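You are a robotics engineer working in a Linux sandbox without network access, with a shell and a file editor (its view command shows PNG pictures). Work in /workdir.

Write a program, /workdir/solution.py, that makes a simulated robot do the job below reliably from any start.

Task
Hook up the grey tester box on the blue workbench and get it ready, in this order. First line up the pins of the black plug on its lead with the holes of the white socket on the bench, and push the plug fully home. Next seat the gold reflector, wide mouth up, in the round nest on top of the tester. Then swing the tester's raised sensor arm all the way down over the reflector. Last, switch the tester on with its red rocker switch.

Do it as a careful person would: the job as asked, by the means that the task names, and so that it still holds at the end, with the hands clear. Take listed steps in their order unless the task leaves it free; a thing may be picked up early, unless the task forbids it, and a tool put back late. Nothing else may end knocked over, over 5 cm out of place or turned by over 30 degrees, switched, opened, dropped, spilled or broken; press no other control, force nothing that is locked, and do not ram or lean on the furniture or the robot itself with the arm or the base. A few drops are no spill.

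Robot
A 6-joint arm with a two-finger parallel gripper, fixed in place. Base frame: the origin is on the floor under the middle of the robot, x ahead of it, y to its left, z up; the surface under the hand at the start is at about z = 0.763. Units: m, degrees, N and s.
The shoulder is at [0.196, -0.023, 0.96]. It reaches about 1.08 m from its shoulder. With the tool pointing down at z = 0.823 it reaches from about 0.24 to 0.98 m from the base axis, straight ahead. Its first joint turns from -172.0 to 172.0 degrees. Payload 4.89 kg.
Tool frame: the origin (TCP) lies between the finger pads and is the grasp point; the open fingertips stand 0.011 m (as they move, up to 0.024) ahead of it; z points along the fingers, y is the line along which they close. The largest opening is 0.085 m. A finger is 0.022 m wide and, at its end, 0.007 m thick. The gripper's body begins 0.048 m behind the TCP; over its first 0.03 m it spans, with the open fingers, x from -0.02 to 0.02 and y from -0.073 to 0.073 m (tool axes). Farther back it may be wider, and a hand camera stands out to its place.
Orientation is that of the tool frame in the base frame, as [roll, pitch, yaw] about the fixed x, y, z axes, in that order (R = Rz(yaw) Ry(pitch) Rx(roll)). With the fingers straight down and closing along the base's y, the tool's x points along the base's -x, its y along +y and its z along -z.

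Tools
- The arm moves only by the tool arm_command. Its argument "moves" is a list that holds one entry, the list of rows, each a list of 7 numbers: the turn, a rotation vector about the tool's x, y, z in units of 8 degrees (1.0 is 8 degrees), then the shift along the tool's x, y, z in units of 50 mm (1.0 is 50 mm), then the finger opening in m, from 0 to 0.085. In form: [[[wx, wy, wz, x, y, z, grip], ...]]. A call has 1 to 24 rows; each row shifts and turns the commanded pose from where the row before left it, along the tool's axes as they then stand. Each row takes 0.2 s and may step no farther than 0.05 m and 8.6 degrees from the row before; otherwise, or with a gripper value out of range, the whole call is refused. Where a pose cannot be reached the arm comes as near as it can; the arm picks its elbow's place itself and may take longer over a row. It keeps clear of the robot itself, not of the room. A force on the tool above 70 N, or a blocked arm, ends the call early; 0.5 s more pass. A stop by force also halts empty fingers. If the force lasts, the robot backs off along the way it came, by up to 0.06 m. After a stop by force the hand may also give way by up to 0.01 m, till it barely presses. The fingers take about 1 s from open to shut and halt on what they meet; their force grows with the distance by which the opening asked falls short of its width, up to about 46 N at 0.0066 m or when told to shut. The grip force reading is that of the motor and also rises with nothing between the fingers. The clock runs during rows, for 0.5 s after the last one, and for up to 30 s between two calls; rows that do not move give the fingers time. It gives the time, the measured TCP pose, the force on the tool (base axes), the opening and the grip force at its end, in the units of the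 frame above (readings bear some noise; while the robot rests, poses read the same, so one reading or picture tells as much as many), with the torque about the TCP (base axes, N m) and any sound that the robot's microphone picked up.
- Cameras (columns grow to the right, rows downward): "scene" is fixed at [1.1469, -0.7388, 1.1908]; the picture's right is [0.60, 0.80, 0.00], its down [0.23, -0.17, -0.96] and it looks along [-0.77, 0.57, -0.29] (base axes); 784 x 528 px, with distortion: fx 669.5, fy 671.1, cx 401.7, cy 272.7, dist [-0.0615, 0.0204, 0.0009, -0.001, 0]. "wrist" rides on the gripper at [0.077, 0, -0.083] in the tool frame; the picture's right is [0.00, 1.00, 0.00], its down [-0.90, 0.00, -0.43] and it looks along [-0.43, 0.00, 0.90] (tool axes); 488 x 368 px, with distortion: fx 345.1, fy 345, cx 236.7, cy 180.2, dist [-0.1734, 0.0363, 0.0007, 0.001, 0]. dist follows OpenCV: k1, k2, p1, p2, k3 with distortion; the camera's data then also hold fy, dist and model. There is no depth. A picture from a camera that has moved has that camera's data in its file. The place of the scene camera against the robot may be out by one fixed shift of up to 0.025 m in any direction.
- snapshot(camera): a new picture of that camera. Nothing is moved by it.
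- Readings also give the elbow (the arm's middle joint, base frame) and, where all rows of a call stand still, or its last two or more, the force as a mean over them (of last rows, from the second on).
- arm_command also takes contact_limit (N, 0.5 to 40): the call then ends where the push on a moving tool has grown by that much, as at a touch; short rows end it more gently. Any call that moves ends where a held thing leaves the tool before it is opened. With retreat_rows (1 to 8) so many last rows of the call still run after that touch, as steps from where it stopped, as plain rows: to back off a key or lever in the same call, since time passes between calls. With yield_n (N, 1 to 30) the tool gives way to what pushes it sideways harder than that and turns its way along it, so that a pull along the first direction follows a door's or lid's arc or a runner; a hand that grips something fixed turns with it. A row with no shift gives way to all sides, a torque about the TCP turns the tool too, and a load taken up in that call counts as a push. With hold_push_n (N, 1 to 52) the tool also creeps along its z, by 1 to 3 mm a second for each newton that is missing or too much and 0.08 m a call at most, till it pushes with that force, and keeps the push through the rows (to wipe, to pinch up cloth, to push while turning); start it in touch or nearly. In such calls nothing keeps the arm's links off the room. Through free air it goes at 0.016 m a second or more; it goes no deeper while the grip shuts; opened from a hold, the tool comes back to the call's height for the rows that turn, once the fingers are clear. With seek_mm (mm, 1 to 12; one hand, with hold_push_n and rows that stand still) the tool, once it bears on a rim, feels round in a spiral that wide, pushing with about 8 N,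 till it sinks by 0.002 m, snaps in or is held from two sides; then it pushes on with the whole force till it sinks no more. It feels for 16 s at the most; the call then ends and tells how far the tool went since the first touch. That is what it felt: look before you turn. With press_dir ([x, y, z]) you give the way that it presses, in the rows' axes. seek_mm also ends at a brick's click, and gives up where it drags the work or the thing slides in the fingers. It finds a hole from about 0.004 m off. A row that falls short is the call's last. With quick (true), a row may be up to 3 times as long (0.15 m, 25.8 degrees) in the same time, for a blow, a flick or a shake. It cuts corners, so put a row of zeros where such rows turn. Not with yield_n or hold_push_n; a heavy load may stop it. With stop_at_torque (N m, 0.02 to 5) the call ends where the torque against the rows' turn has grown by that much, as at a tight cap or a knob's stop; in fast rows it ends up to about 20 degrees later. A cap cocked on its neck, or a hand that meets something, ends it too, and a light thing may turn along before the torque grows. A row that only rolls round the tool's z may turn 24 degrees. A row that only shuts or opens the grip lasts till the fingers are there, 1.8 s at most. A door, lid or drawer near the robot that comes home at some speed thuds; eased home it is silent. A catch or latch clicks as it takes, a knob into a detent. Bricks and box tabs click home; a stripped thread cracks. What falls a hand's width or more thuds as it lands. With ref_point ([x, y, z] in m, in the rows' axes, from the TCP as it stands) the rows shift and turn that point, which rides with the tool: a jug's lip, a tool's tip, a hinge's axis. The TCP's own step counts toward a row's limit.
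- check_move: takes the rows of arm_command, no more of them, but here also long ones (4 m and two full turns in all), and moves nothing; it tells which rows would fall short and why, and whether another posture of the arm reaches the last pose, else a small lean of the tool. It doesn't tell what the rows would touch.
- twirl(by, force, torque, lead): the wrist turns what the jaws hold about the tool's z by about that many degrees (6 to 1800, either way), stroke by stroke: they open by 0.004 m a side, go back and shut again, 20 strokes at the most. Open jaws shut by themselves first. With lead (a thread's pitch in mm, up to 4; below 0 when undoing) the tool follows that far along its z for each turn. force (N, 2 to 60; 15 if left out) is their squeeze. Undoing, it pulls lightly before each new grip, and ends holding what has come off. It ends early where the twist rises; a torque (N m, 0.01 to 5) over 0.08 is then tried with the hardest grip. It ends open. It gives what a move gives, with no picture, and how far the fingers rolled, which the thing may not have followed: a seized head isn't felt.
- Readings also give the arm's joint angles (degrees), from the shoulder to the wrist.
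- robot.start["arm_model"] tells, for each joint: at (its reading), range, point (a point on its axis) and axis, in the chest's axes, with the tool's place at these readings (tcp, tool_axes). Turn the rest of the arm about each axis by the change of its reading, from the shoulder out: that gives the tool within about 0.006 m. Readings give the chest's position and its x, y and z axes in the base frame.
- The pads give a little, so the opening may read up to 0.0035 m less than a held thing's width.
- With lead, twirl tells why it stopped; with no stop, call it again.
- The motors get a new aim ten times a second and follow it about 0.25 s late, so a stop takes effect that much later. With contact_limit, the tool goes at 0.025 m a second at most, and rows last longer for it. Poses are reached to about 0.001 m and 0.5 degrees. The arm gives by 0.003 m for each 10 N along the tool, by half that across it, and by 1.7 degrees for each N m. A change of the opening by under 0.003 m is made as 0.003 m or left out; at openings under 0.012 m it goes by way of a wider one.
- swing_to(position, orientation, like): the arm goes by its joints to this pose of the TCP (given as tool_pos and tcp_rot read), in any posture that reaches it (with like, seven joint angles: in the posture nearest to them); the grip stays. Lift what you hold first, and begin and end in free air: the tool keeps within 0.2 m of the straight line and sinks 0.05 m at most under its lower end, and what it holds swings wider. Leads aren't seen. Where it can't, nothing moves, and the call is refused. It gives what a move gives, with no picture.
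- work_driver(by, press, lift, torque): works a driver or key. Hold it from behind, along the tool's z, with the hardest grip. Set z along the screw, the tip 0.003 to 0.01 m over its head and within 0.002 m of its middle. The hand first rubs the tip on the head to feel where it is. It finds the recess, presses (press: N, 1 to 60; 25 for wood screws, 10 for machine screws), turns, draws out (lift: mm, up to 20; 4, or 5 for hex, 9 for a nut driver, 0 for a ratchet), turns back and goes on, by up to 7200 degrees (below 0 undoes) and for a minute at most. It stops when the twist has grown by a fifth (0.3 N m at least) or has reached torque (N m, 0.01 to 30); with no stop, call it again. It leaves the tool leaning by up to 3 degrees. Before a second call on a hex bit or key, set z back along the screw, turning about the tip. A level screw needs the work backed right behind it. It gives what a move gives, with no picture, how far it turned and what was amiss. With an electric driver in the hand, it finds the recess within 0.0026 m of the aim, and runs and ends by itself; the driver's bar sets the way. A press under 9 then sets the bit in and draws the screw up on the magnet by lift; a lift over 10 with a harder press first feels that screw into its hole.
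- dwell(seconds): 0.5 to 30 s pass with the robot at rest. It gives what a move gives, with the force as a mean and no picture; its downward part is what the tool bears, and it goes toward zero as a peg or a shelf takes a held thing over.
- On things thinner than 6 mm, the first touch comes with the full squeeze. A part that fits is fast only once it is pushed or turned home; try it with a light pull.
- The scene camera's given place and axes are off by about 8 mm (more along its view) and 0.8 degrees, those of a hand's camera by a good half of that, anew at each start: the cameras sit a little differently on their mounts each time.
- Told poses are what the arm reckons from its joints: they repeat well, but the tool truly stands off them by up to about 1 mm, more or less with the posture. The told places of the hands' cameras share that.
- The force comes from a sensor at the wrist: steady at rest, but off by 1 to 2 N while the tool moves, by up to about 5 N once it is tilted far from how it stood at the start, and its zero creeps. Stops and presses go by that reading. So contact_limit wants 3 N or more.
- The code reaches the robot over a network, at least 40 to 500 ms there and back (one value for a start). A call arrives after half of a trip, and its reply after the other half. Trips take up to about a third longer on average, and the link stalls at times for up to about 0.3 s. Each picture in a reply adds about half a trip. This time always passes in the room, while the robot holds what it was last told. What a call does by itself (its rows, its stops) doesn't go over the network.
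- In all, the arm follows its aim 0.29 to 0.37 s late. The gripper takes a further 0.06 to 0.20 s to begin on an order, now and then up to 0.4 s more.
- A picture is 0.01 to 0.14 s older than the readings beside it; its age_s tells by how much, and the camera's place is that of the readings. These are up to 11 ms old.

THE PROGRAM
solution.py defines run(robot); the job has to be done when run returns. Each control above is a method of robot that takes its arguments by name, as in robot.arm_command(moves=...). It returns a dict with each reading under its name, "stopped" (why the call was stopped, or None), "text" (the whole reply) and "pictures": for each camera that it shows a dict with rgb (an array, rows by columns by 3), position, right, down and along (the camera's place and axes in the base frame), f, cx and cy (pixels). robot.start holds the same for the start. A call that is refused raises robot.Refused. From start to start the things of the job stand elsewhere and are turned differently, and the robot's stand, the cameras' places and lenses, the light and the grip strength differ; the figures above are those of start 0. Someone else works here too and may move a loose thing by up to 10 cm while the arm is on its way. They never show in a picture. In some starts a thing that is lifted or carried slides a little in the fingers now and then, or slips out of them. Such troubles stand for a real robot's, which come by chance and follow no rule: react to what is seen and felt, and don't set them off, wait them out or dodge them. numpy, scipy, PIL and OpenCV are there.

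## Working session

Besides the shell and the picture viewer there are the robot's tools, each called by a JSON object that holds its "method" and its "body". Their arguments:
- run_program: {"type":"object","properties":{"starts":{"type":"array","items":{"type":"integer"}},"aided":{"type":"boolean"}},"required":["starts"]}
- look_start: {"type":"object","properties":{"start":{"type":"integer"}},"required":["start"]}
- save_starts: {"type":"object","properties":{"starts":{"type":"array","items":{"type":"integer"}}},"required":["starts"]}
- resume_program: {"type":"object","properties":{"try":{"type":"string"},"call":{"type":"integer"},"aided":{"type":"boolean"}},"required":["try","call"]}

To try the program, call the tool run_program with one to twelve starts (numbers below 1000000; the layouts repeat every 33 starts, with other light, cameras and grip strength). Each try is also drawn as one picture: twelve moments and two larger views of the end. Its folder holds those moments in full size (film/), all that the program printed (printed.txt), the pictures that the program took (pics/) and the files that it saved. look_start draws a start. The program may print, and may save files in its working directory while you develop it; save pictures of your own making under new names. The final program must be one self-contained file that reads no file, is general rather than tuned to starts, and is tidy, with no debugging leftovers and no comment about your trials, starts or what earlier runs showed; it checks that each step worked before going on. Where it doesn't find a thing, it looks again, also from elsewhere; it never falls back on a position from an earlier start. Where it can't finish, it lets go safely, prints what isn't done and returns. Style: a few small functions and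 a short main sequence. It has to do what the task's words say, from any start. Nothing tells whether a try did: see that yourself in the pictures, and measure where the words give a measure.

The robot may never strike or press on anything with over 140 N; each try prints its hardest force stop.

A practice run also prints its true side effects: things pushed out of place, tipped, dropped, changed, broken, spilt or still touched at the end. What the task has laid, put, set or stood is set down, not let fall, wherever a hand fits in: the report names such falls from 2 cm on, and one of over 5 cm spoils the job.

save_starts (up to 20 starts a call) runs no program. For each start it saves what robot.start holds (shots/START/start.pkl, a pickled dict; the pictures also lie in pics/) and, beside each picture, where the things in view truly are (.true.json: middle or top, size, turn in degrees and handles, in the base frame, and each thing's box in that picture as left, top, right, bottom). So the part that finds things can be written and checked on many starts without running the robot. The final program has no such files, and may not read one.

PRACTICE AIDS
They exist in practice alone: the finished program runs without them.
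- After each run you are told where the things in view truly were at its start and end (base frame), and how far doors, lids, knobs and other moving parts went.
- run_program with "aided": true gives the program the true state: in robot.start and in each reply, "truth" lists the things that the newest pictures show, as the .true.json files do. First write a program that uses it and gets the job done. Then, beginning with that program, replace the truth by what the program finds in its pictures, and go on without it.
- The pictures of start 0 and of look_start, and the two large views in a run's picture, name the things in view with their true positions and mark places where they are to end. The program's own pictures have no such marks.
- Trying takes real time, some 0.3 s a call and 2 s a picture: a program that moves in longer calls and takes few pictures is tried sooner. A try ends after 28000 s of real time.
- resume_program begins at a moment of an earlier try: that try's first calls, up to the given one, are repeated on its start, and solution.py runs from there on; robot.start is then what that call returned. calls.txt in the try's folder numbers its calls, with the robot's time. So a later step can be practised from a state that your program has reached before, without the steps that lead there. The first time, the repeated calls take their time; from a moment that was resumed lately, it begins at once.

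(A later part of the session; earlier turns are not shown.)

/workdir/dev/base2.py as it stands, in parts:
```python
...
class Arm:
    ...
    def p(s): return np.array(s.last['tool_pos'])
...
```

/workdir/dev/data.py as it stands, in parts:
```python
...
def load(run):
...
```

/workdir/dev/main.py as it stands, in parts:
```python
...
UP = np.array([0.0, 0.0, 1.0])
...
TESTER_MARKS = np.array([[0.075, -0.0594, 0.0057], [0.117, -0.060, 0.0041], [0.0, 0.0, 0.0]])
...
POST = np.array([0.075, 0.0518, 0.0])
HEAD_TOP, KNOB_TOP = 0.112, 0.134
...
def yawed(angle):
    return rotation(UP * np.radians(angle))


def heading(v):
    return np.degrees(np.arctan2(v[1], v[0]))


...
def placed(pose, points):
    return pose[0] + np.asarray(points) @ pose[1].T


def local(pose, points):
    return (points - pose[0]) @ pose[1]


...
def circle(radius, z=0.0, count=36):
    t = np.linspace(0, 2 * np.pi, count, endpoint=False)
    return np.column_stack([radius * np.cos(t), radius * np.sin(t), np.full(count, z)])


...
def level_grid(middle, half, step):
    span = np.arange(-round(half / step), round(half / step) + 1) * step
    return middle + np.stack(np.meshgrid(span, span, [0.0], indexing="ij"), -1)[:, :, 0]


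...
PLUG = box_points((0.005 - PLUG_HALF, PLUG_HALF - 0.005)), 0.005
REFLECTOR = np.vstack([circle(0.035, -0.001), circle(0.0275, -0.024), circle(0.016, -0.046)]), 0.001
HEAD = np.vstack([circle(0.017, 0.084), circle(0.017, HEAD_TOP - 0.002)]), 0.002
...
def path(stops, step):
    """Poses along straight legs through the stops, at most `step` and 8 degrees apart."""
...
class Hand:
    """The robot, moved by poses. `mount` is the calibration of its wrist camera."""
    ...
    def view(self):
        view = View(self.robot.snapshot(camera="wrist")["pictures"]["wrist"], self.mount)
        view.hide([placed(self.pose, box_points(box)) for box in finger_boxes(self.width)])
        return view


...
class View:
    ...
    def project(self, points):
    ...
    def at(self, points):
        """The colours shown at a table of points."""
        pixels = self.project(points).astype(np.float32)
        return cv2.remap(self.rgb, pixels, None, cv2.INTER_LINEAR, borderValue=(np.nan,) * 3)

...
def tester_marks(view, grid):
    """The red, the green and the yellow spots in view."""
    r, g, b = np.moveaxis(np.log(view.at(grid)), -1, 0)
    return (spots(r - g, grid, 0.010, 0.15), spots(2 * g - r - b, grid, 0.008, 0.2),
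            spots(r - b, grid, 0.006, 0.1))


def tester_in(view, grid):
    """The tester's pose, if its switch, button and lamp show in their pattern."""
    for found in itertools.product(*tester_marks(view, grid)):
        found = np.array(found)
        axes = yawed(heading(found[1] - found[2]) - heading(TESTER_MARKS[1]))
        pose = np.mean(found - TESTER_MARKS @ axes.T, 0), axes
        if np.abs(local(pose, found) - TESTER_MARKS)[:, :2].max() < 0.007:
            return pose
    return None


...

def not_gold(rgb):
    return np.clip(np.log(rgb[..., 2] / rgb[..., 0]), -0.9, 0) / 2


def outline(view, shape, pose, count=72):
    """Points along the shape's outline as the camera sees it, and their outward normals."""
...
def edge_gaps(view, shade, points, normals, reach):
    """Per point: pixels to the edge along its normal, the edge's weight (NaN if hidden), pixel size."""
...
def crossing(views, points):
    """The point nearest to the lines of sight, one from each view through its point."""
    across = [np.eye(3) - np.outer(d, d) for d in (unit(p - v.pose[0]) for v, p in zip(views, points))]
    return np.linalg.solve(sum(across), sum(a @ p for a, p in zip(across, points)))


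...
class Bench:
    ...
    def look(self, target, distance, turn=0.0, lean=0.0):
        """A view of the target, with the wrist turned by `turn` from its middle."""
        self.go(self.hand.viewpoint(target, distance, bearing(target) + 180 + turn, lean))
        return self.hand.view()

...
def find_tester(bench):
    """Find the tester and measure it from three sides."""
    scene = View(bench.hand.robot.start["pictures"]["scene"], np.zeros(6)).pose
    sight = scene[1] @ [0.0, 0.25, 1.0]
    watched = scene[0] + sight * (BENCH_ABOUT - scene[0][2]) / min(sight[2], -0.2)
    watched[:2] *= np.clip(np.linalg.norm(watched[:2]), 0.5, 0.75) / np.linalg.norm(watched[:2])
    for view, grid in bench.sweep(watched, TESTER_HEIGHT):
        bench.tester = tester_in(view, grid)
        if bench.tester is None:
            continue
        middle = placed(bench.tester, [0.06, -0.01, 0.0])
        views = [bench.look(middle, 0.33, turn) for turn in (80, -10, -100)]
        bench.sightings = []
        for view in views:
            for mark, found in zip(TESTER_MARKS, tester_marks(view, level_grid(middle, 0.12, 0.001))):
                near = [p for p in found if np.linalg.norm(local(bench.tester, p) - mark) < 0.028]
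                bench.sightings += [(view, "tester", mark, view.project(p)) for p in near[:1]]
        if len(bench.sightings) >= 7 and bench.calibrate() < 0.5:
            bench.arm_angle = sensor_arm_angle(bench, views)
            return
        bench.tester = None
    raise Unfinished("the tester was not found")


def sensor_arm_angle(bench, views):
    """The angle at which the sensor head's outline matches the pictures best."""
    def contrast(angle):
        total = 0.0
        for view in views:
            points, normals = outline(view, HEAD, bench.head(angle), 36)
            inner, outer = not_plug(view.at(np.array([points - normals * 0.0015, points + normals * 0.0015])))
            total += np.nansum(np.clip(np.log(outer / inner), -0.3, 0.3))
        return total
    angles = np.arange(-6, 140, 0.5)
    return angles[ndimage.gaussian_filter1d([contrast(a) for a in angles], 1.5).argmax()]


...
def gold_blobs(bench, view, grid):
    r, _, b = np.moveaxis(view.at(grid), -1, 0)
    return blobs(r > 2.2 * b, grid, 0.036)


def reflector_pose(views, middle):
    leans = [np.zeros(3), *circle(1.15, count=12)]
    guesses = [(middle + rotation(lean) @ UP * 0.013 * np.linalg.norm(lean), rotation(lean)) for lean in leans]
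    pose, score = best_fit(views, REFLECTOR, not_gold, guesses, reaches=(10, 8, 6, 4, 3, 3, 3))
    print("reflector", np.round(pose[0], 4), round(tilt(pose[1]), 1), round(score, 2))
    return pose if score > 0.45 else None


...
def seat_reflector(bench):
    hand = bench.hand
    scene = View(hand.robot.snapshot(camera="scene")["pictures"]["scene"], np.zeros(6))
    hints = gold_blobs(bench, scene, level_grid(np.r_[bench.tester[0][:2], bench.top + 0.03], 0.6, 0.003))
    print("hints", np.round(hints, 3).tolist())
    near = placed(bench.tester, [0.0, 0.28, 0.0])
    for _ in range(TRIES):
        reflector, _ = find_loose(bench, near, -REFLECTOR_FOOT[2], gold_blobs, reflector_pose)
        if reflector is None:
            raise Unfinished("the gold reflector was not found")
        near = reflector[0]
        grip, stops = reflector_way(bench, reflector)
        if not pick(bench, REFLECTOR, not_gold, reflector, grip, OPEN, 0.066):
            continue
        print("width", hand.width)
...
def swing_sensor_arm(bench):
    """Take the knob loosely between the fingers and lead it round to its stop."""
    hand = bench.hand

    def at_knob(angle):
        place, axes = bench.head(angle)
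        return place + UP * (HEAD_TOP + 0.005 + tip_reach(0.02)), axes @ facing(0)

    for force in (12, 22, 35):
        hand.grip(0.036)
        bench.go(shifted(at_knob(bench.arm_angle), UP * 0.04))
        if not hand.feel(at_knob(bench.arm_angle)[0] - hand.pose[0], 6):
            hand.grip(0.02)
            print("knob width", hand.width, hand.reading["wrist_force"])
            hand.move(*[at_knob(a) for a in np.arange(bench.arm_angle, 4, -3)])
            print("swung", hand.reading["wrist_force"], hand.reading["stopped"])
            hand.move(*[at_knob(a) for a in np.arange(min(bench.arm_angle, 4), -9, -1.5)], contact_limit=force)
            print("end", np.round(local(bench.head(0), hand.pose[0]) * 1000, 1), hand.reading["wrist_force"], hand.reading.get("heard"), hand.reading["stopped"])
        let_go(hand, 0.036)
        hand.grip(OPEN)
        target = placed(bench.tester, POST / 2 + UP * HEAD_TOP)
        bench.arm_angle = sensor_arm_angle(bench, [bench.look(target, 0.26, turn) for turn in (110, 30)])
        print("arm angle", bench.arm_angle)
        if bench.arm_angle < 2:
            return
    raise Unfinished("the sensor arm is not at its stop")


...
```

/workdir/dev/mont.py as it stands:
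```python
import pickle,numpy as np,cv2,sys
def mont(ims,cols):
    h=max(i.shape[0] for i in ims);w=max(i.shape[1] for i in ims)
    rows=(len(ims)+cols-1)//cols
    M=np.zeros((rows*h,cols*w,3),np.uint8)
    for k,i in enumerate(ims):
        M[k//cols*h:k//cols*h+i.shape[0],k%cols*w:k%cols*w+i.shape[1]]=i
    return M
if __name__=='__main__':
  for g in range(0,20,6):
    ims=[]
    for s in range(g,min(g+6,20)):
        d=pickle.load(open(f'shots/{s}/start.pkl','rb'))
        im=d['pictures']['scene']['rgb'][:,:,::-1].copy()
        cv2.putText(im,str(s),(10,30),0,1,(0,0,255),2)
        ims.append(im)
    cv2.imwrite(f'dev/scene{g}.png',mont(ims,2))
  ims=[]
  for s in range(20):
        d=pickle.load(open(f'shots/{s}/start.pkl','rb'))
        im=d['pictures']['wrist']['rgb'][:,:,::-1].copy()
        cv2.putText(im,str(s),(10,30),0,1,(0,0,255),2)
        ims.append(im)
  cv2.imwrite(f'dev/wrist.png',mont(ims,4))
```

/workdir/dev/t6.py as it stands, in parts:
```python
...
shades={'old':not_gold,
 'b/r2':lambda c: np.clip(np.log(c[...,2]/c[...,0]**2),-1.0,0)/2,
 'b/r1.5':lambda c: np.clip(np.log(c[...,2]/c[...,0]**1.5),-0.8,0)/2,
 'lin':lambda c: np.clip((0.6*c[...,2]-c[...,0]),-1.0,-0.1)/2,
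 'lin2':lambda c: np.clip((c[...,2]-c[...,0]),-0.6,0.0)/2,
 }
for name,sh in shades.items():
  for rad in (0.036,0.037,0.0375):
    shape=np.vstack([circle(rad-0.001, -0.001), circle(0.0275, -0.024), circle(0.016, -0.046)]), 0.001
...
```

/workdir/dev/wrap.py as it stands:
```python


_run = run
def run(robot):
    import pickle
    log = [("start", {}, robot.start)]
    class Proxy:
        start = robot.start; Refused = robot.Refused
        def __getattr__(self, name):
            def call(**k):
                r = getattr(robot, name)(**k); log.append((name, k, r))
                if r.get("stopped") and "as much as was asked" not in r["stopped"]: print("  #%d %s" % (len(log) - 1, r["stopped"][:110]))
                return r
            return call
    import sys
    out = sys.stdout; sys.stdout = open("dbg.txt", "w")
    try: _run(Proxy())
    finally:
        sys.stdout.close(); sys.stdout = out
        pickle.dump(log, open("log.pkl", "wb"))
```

View /workdir/dev/m0.png

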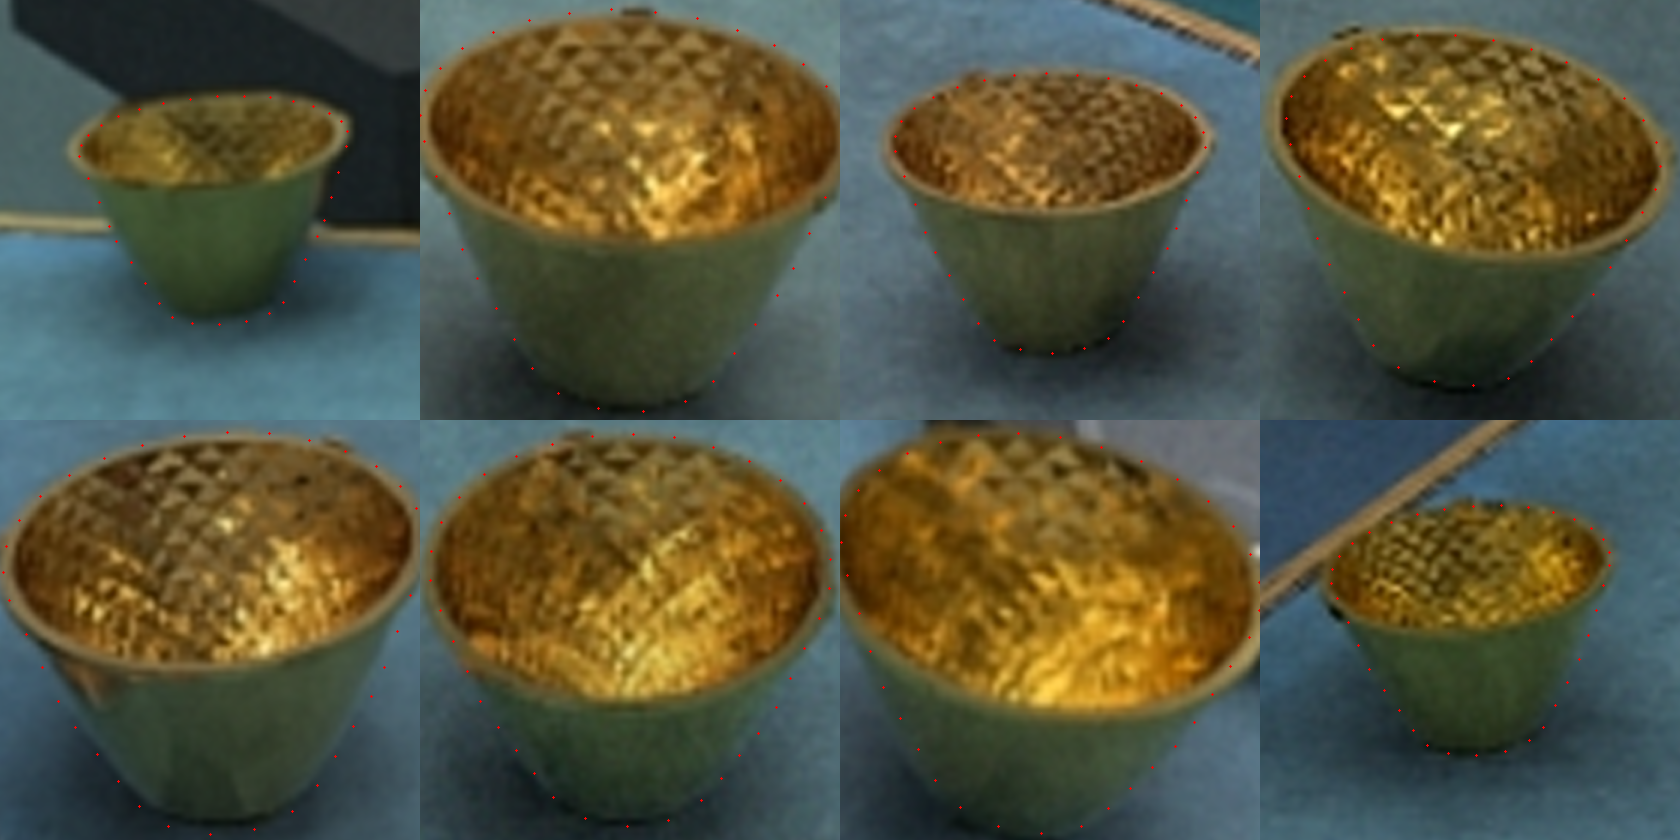

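```bash
cd /workdir/dev; sed -i 's/for rad in (0.036,0.037,0.0375)/for rad in (0.0365,0.037,0.0375)/; s/shape=np.vstack.*/shape=circle(rad-0.0008,-0.0008,60),0.0008/' t6.py; python t6.py
```

```text
old 0.0365 mean [-1.7  0.6 -0.4] sd [0.4 0.5 1. ] score [0.54, 0.45] tilt [5.7 7.1]
old 0.037 mean [-1.   0.7 -1.5] sd [0.4 0.5 1. ] score [0.59, 0.52] tilt [4.8 6.5]
old 0.0375 mean [-0.3  0.6 -2.3] sd [0.4 0.4 1. ] score [0.67, 0.63] tilt [4.1 5.2]
b/r2 0.0365 mean [-2.2 -1.3  4.8] sd [0.5 1.  1.5] score [0.53, 0.47] tilt [7.4 9. ]
b/r2 0.037 mean [-1.6 -0.9  3.4] sd [0.5 0.5 1.1] score [0.56, 0.44] tilt [6.1 7.2]
b/r2 0.0375 mean [-0.9 -0.7  2.3] sd [0.5 0.5 1. ] score [0.64, 0.56] tilt [4.3 5.2]
b/r1.5 0.0365 mean [-2.3 -1.2  4.3] sd [0.5 1.  1.2] score [0.51, 0.4] tilt [7.8 9. ]
b/r1.5 0.037 mean [-1.7 -0.8  3. ] sd [0.5 0.6 1. ] score [0.55, 0.48] tilt [6.2 7.4]
b/r1.5 0.0375 mean [-1.  -0.6  1.8] sd [0.5 0.5 1. ] score [0.61, 0.54] tilt [4.6 5.5]
lin 0.0365 mean [-2.1 -1.2  4.7] sd [0.5 0.9 1. ] score [0.52, 0.41] tilt [7.4 9.5]
lin 0.037 mean [-1.5 -0.9  3.5] sd [0.5 0.6 1. ] score [0.56, 0.48] tilt [5.6 7.8]
lin 0.0375 mean [-0.8 -0.7  2.3] sd [0.5 0.5 0.9] score [0.63, 0.56] tilt [4.  5.8]
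lin2 0.0365 mean [-2.4 -1.1  4.8] sd [0.5 1.1 1.7] score [0.5, 0.42] tilt [7.8 9.4]
lin2 0.037 mean [-1.7 -0.8  3.3] sd [0.5 0.7 1.2] score [0.54, 0.46] tilt [6.3 7.5]
lin2 0.0375 mean [-1.1 -0.6  2.1] sd [0.5 0.5 1.2] score [0.6, 0.54] tilt [4.7 5.7]
```

```bash
cd /workdir/dev; cat >> t6.py <<'EOF'
shape=circle(0.0362,-0.0008,60),0.0008
for name in ('old','b/r2'):
  for k in (0,1):
    G=[]
    for s,gc,views in S:
        v=views[k]; p,n=outline(v,shape,(gc,np.eye(3)),24); g,w,px=edge_gaps(v,shades[name],p,n,4); G.append(g*px*1000)
    print(name,k,np.median(G,0)); 
print(v.project(p).T)
EOF
sed -i 's/for rad in (0.0365,0.037,0.0375)/for rad in (0.038,0.0385,0.039)/' t6.py; python t6.py
```

```text
old 0.038 mean [ 0.1  0.6 -2.7] sd [0.5 0.4 1. ] score [0.74, 0.67] tilt [3.6 4.7]
old 0.0385 mean [ 0.4  0.5 -2.8] sd [0.6 0.4 1.5] score [0.71, 0.62] tilt [3.7 5.2]
old 0.039 mean [ 0.8  0.6 -3.5] sd [0.6 0.5 1.6] score [0.65, 0.56] tilt [5.  6.2]
b/r2 0.038 mean [-0.4 -0.5  1.3] sd [0.5 0.5 0.9] score [0.76, 0.66] tilt [2.5 3.4]
b/r2 0.0385 mean [ 0.  -0.3  0.7] sd [0.5 0.4 0.9] score [0.87, 0.78] tilt [1.  2.5]
b/r2 0.039 mean [ 0.4 -0.2  0.4] sd [0.5 0.4 1.2] score [0.83, 0.72] tilt [2.  3.3]
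b/r1.5 0.038 mean [-0.5 -0.3  0.9] sd [0.5 0.5 0.9] score [0.73, 0.64] tilt [2.9 3.5]
b/r1.5 0.0385 mean [-0.  -0.2  0.3] sd [0.5 0.4 0.8] score [0.85, 0.78] tilt [1.2 2.1]
b/r1.5 0.039 mean [ 0.3 -0.1 -0. ] sd [0.5 0.4 1. ] score [0.83, 0.73] tilt [1.6 2.6]
lin 0.038 mean [-0.3 -0.4  1.4] sd [0.5 0.5 0.9] score [0.76, 0.65] tilt [2.3 3.7]
lin 0.0385 mean [ 0.1 -0.3  0.8] sd [0.5 0.5 0.9] score [0.85, 0.75] tilt [1.  2.2]
lin 0.039 mean [ 0.5 -0.3  0.6] sd [0.5 0.4 1.1] score [0.8, 0.7] tilt [2.3 3.4]
lin2 0.038 mean [-0.5 -0.4  1.1] sd [0.5 0.5 1. ] score [0.71, 0.62] tilt [3.  3.7]
lin2 0.0385 mean [-0.  -0.2  0.5] sd [0.5 0.5 0.9] score [0.83, 0.76] tilt [1.3 2.1]
lin2 0.039 mean [ 0.3 -0.1  0.2] sd [0.5 0.4 1. ] score [0.83, 0.75] tilt [1.6 2.8]
old 0 [ 1.9  1.6  1.3  1.5  1.2  1.   0.9 -0.8 -1.7 -1.9 -1.9 -1.9 -2.2 -1.9 -1.9  0.4  1.4  1.5  1.3  1.6  1.1  1.4  1.7  1.9]
old 1 [1.5 1.6 1.4 1.2 1.  1.1 1.2 0.9 1.2 1.1 0.8 0.7 0.6 1.4 1.  1.1 0.6 1.2 1.  1.3 1.2 1.8 1.4 1.5]
b/r2 0 [1.1 1.1 1.  1.4 1.5 1.7 1.6 2.  1.7 2.3 2.3 2.5 2.2 1.9 1.4 1.7 1.9 1.8 1.6 1.8 1.1 1.2 1.2 1.3]
b/r2 1 [1.6 1.6 1.6 1.9 1.9 2.  2.1 2.1 1.9 1.8 1.6 1.5 1.4 1.8 1.3 1.7 1.1 1.2 1.3 1.6 1.4 1.8 1.3 1.4]
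[[235.7 224.3 213.8 205.  198.5 194.8 193.9 196.  200.5 207.3 215.9 225.6 235.9 246.3 256.  264.5 271.3 275.8 277.7 276.8 273.  266.4 257.6 247.1]
 [143.9 145.4 149.6 156.2 164.5 174.  183.9 193.5 202.3 209.6 215.1 218.5 219.7 218.4 215.  209.3 202.  193.2 183.5 173.7 164.2 155.9 149.4 145.4]]
```

```bash
cd /workdir/dev; python - <<'EOF'
s=open('main.py').read()
s=s.replace('REFLECTOR = np.vstack([circle(0.035, -0.001), circle(0.0275, -0.024), circle(0.016, -0.046)]), 0.001','RIM = circle(0.0377, -0.0008, 60), 0.0008')
s=s.replace('REFLECTOR, not_gold','RIM, not_gold')
s=s.replace('''def not_gold(rgb):
    return np.clip(np.log(rgb[..., 2] / rgb[..., 0]), -0.9, 0) / 2
''','''def not_gold(rgb):
    """Low where a line of colours is warmer, or glares more, than its outer end."""
    r, _, b = np.moveaxis(np.log(rgb / rgb[:, -3:].mean(1, keepdims=True)), -1, 0)
    return -np.clip(np.maximum(r - b, 1.5 * r), 0, 0.7) / 2
''')
s=s.replace('''    for found in itertools.product(*tester_marks(view, grid)):
        found = np.array(found)
        axes = yawed(heading(found[1] - found[2]) - heading(TESTER_MARKS[1]))
        pose = np.mean(found - TESTER_MARKS @ axes.T, 0), axes
        if np.abs(local(pose, found) - TESTER_MARKS)[:, :2].max() < 0.007:
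            return pose
    return None
''','''    for found in map(np.array, itertools.product(*tester_marks(view, grid))):
        axes = yawed(heading(found[1] - found[2]) - heading(TESTER_MARKS[1]))
        pose = np.mean(found - TESTER_MARKS @ axes.T, 0), axes
        if np.abs(local(pose, found) - TESTER_MARKS)[:, :2].max() < 0.007:
            top = view.at(placed(pose, [np.linspace([-0.03, -0.04, 0], [0.05, -0.04, 0], 20)]))
            if np.mean(top[..., 0] > 1.1) > 0.6:
                return pose
    return None
''')
open('main.py','w').write(s)
EOF
cat > t6.py <<'EOF'
from main import *; from data import *
np.set_printoptions(precision=1,suppress=True,linewidth=200)
D=load(6); M=pickle.load(open('mounts.pkl','rb')); S=[]
class R: pass
for s,(L,T) in list(D.items()):
    rb=R(); rb.start=L[0][1]; h=Hand(rb); nest=np.array(T['tester nest']['top'])
    def V(k):
        h.reading=L[k][1]; rb.snapshot=lambda camera:L[k][1]; return h.view()
    ps=[tester_in(V(k),level_grid(np.array([0.6,-0.3,0.808]),0.33,0.0015)) for k in (1,2,3,4,5,9,10,11,12,13)]
    print(s,[None if p is None else round(np.linalg.norm(p[0]-nest)*1000) for p in ps])
    h.mount[:]=M[s]
    gc=np.array(T['gold reflector']['centre'])+UP*0.0235
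    views=[V(12),V(13)]
    seen=[gold_blobs(None,v,level_grid(gc,0.08,0.001))[0] for v in views]
    G=reflector_pose(views,crossing(views,seen)); print('  err',(G[0]-gc)*1000, (crossing(views,seen)-gc)*1000)
EOF
python t6.py
```

```text
0 [4, 4, 4, 4, None, None, None, None, None, None]
reflector [ 0.2 -0.3  0.8] 0.9 0.81
  err [ 0.3  0.2 -0.9] [-1.8  0.8 16.7]
1 [None, 11, 10, 10, None, None, None, None, None, None]
reflector [ 0.2 -0.5  0.8] 0.6 0.91
  err [-0.1  0.8  0.4] [-0.3  0.9 15.6]
2 [None, 13, 14, 14, None, None, None, None, None, 416]
reflector [ 0.5 -0.3  0.8] 1.4 0.91
  err [ 0.1  0.5 -0.6] [ 0.5  1.5 15. ]
3 [6, 7, 6, 7, None, None, None, None, None, None]
reflector [ 0.3 -0.4  0.8] 1.6 0.9
  err [-0.4 -0.7 -0.7] [-1.3  0.1 15.1]
4 [19, 12, 14, 14, None, None, None, 22, None, None]
reflector [ 0.5 -0.1  0.8] 0.8 0.91
  err [ 0.7  0.1 -2. ] [ 1.1  0.3 13.2]
6 [9, 7, 7, 9, None, None, None, 12, None, None]
reflector [ 0.4 -0.3  0.8] 1.3 0.91
  err [-0.2  0.2  0.3] [-0.8  0.7 17.2]
7 [5, 6, 6, 7, None, None, None, None, None, None]
reflector [ 0.2 -0.4  0.8] 1.0 0.87
  err [-0.8 -0.1  0.3] [-3.3  1.3 17.4]
8 [8, 7, 8, 8, None, None, None, None, 440, None]
reflector [ 0.4 -0.1  0.8] 1.4 0.9
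  err [ 0.7 -0.5 -0.3] [-1.   0.3 18.1]
9 [5, 5, 4, 4, None, None, None, None, None, None]
reflector [ 0.2 -0.4  0.8] 0.9 0.93
  err [ 0.2 -0.   1.7] [ 0.6  0.1 15.1]
10 [None, 16, 16, 16, None, None, None, None, None, None]
reflector [ 0.3 -0.5  0.8] 1.5 0.85
  err [-0.8  0.4  0.3] [ 0.3  1.  13.2]
14 [None, 9, 8, 7, None, None, None, None, None, None]
reflector [ 0.4 -0.2  0.8] 2.4 0.87
  err [-0.2 -0.5 -0.4] [-0.1  0.3 12.9]
18 [12, 12, 12, 11, None, None, None, None, None, None]
reflector [ 0.2 -0.3  0.8] 0.6 0.94
  err [-0.  -0.4  0.2] [ 0.8  0.2 13.2]
```

```bash
cd /workdir; python - <<'EOF'
s=open('dev/main.py').read()
s=s.replace('''    near = placed(bench.tester, [0.0, 0.28, 0.0])
''','''    near = hints[0] if hints else bench.tester[0]
''')
s=s.replace('''            bench.arm_angle = sensor_arm_angle(bench, views)
''','''            bench.arm_angle = sensor_arm_angle(bench)
''')
s=s.replace('''def sensor_arm_angle(bench, views):
    """The angle at which the sensor head's outline matches the pictures best."""
''','''def sensor_arm_angle(bench):
    """The angle at which the sensor head's outline matches two new pictures best."""
    views = [bench.look(placed(bench.tester, POST + [-0.04, 0.02, HEAD_TOP]), 0.3, turn) for turn in (-60, 40)]

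''')
s=s.replace('''        target = placed(bench.tester, POST / 2 + UP * HEAD_TOP)
        bench.arm_angle = sensor_arm_angle(bench, [bench.look(target, 0.26, turn) for turn in (110, 30)])
''','''        bench.arm_angle = sensor_arm_angle(bench)
''')
open('dev/main.py','w').write(s)
EOF
cat dev/main.py dev/wrap.py > solution.py
cat > dev/show.py <<'EOF'
import pickle,cv2,sys,glob
sys.path.insert(0,'/workdir/dev')
from mont import mont
d=glob.glob(f'/workdir/runs/{int(sys.argv[1]):03d}_start{sys.argv[2]}')[0]
L=pickle.load(open(d+'/log.pkl','rb'))
lo,hi=(int(sys.argv[3]),int(sys.argv[4])) if len(sys.argv)>3 else (0,9999)
ims=[]
for k,(t,_,r) in enumerate(L):
  if lo<=k<=hi:
   for c,p in r.get('pictures',{}).items():
    im=cv2.resize(p['rgb'][:,:,::-1],(440,332),interpolation=cv2.INTER_AREA)
    cv2.putText(im,f'{k}',(10,30),0,1,(0,0,255),2); ims.append(im)
for g in range(0,len(ims),16): cv2.imwrite(f'/workdir/dev/m{g//16}.png',mont(ims[g:g+16],4))
print(len(ims))
EOF
```

```text
(no output)
```

{"method": "run_program", "body": {"starts": [0]}}

```text
start 0: the program ran to its end; ended at 214 s after 110 calls; force stops 0; side effects: none; picture: runs/007_start0/film.png
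truly, at the start (base frame, m): tester plug middle [0.703, -0.182, 0.787], turned 171.0 degrees; socket middle [0.806, -0.121, 0.794], turned 47.0 degrees; gold reflector middle [0.204, -0.296, 0.786], turned -47.0 degrees; tester nest top [0.545, -0.487, 0.808], turned 47.0 degrees; sensor arm middle [0.504, -0.353, 0.915], turned to 120.0 degrees (shut 0.0, open 120.0); power switch middle [0.64, -0.473, 0.813], turned to -12.0 degrees (shut -12.0, open 12.0); reflector middle [0.291, -0.642, 0.79], turned -141.0 degrees; reflector middle [0.231, -0.711, 0.79], turned -117.0 degrees; reflector middle [0.174, -0.775, 0.79], turned 110.0 degrees
truly, at the end (base frame, m): tester plug middle [0.806, -0.121, 0.81], turned 47.0 degrees; socket middle [0.806, -0.121, 0.794], turned 47.0 degrees; gold reflector middle [0.545, -0.488, 0.831], turned -18.0 degrees; tester nest top [0.545, -0.487, 0.808], turned 47.0 degrees; sensor arm middle [0.548, -0.465, 0.915], turned to -0.0 degrees (shut 0.0, open 120.0); power switch middle [0.641, -0.474, 0.813], turned to 12.0 degrees (shut -12.0, open 12.0); test button middle [0.669, -0.443, 0.812], slid to -0.0 (shut 0.0, open 0.003); ink pad middle [0.742, -0.548, 0.771], turned 47.0 degrees; count button middle [0.854, -0.424, 0.802], slid to -0.0 (shut 0.0, open 0.003); rubber stamp middle [0.861, -0.523, 0.802], turned 47.0 degrees; reset button middle [0.878, -0.398, 0.802], slid to -0.0 (shut 0.0, open 0.003); tester lead middle [0.686, -0.23, 0.784]; frosted lens middle [0.438, -0.601, 0.768], turned 47.0 degrees; black lens tray middle [0.406, -0.569, 0.772], turned 44.0 degrees; frosted lens middle [0.376, -0.538, 0.768], turned 47.0 degrees; lens bag middle [0.53, -0.775, 0.773]
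truly, parts that move: sensor arm turns from 0 (shut) to 120 (open) degrees: 120 at the start, -0 to 120 on the way, -0 at the end; power switch turns from -12 (shut) to 12 (open) degrees: -12 at the start, -12 to 12 on the way, 12 at the end; test button slides from 0 (shut) to 3 (open) mm: -0 at the start, -0 to -0 on the way, -0 at the end; count button slides from 0 (shut) to 3 (open) mm: -0 at the start, -0 to -0 on the way, -0 at the end; reset button slides from 0 (shut) to 3 (open) mm: -0 at the start, -0 to -0 on the way, -0 at the end; bench scale tare button slides from 0 (shut) to 2 (open) mm: -0 at the start, -0 to -0 on the way, -0 at the end
solution.py:572: RuntimeWarning: invalid value encountered in log
  total += np.nansum(np.clip(np.log(outer / inner), -0.3, 0.3))
```

```bash
cd /workdir; cat runs/007_start0/dbg.txt; python dev/show.py 7 0
```

```text
found [ 0.5445 -0.487   0.8067] [ 0.8053 -0.1217  0.8039] 120.0 [-3.4  6.6  2.5 -4.3 -2.   8.9]
plug [ 0.7024 -0.1801  0.7944] 171.3 12.4 0.89 6.6
grip 125 -125 [np.float64(1.1), np.float64(2.3), np.float64(3.6), np.float64(1.7), np.float64(2.9), np.float64(4.2), np.float64(43.4), np.float64(44.7), np.float64(45.9), np.float64(44.4), np.float64(45.6), np.float64(46.8)]
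recheck [ 0.6 -0.1 -0.7] 0.79
width 0.0359
in hand [ 0.  -0.3  9.9] [-0.2  1.2  0.2] 0.95
touch [ 0.1  0.8 -5.8]
  #39 stopped in row 10: it sank and bears again, or is held from two sides; the commanded pose is now the measured 
pushed [  0.1   0.7 -19.4] snap stopped in row 10: it sank and bears again, or is held from two sides; the commanded pose is now the measured one
gap [-0.1  0.2 -0.3] 0.88 0.0
hints [[0.187, -0.283, 0.792]]
reflector [ 0.204  -0.2957  0.8083] 0.8 0.83
way 0.45 138 [-0.103  0.109  0.072]
recheck [ 1.1  1.3 -0.8] 0.68
width 0.0736
in hand [-1.9  0.2 -2.7] 1.3 0.74
set [-0.   0.  -0.9] stopped in row 7: the force on the tool changed by as much as was asked; the commanded pose now lies on the row's line, as far along as the tool got
seated [ 0.5 -0.9 -1.9] 2.2 0.62
knob width 0.0204 [0.4, 0.6, 0.1]
  #78 stopped in row 2: the held thing left the tool; the commanded pose is now the measured one
swung [-0.5, 0.1, -0.2] stopped in row 2: the held thing left the tool; the commanded pose is now the measured one
end [-25.4 -61.1 140.5] [-0.3, 0.6, 0.1] None stopped in row 2: the force on the tool changed by as much as was asked; the commanded pose now lies on the row's line, as far along as the tool got
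arm angle 38.5
knob width 0.0204 [-5.5, 4.3, 1.2]
swung [-7.1, 7.2, 0.6] None
end [ -0.8   3.2 140.1] [-7.2, 3.2, 2.5] None stopped in row 10: the force on the tool changed by as much as was asked; the commanded pose now lies on the row's line, as far along as the tool got
arm angle 0.0
switch [ 76.1 -70.8  35.9] None
switch [ 76.1 -70.9  35.2] None
switch [ 75.9 -72.2  32. ] None
switch [ 75.9 -72.7  31.8] None
35
```

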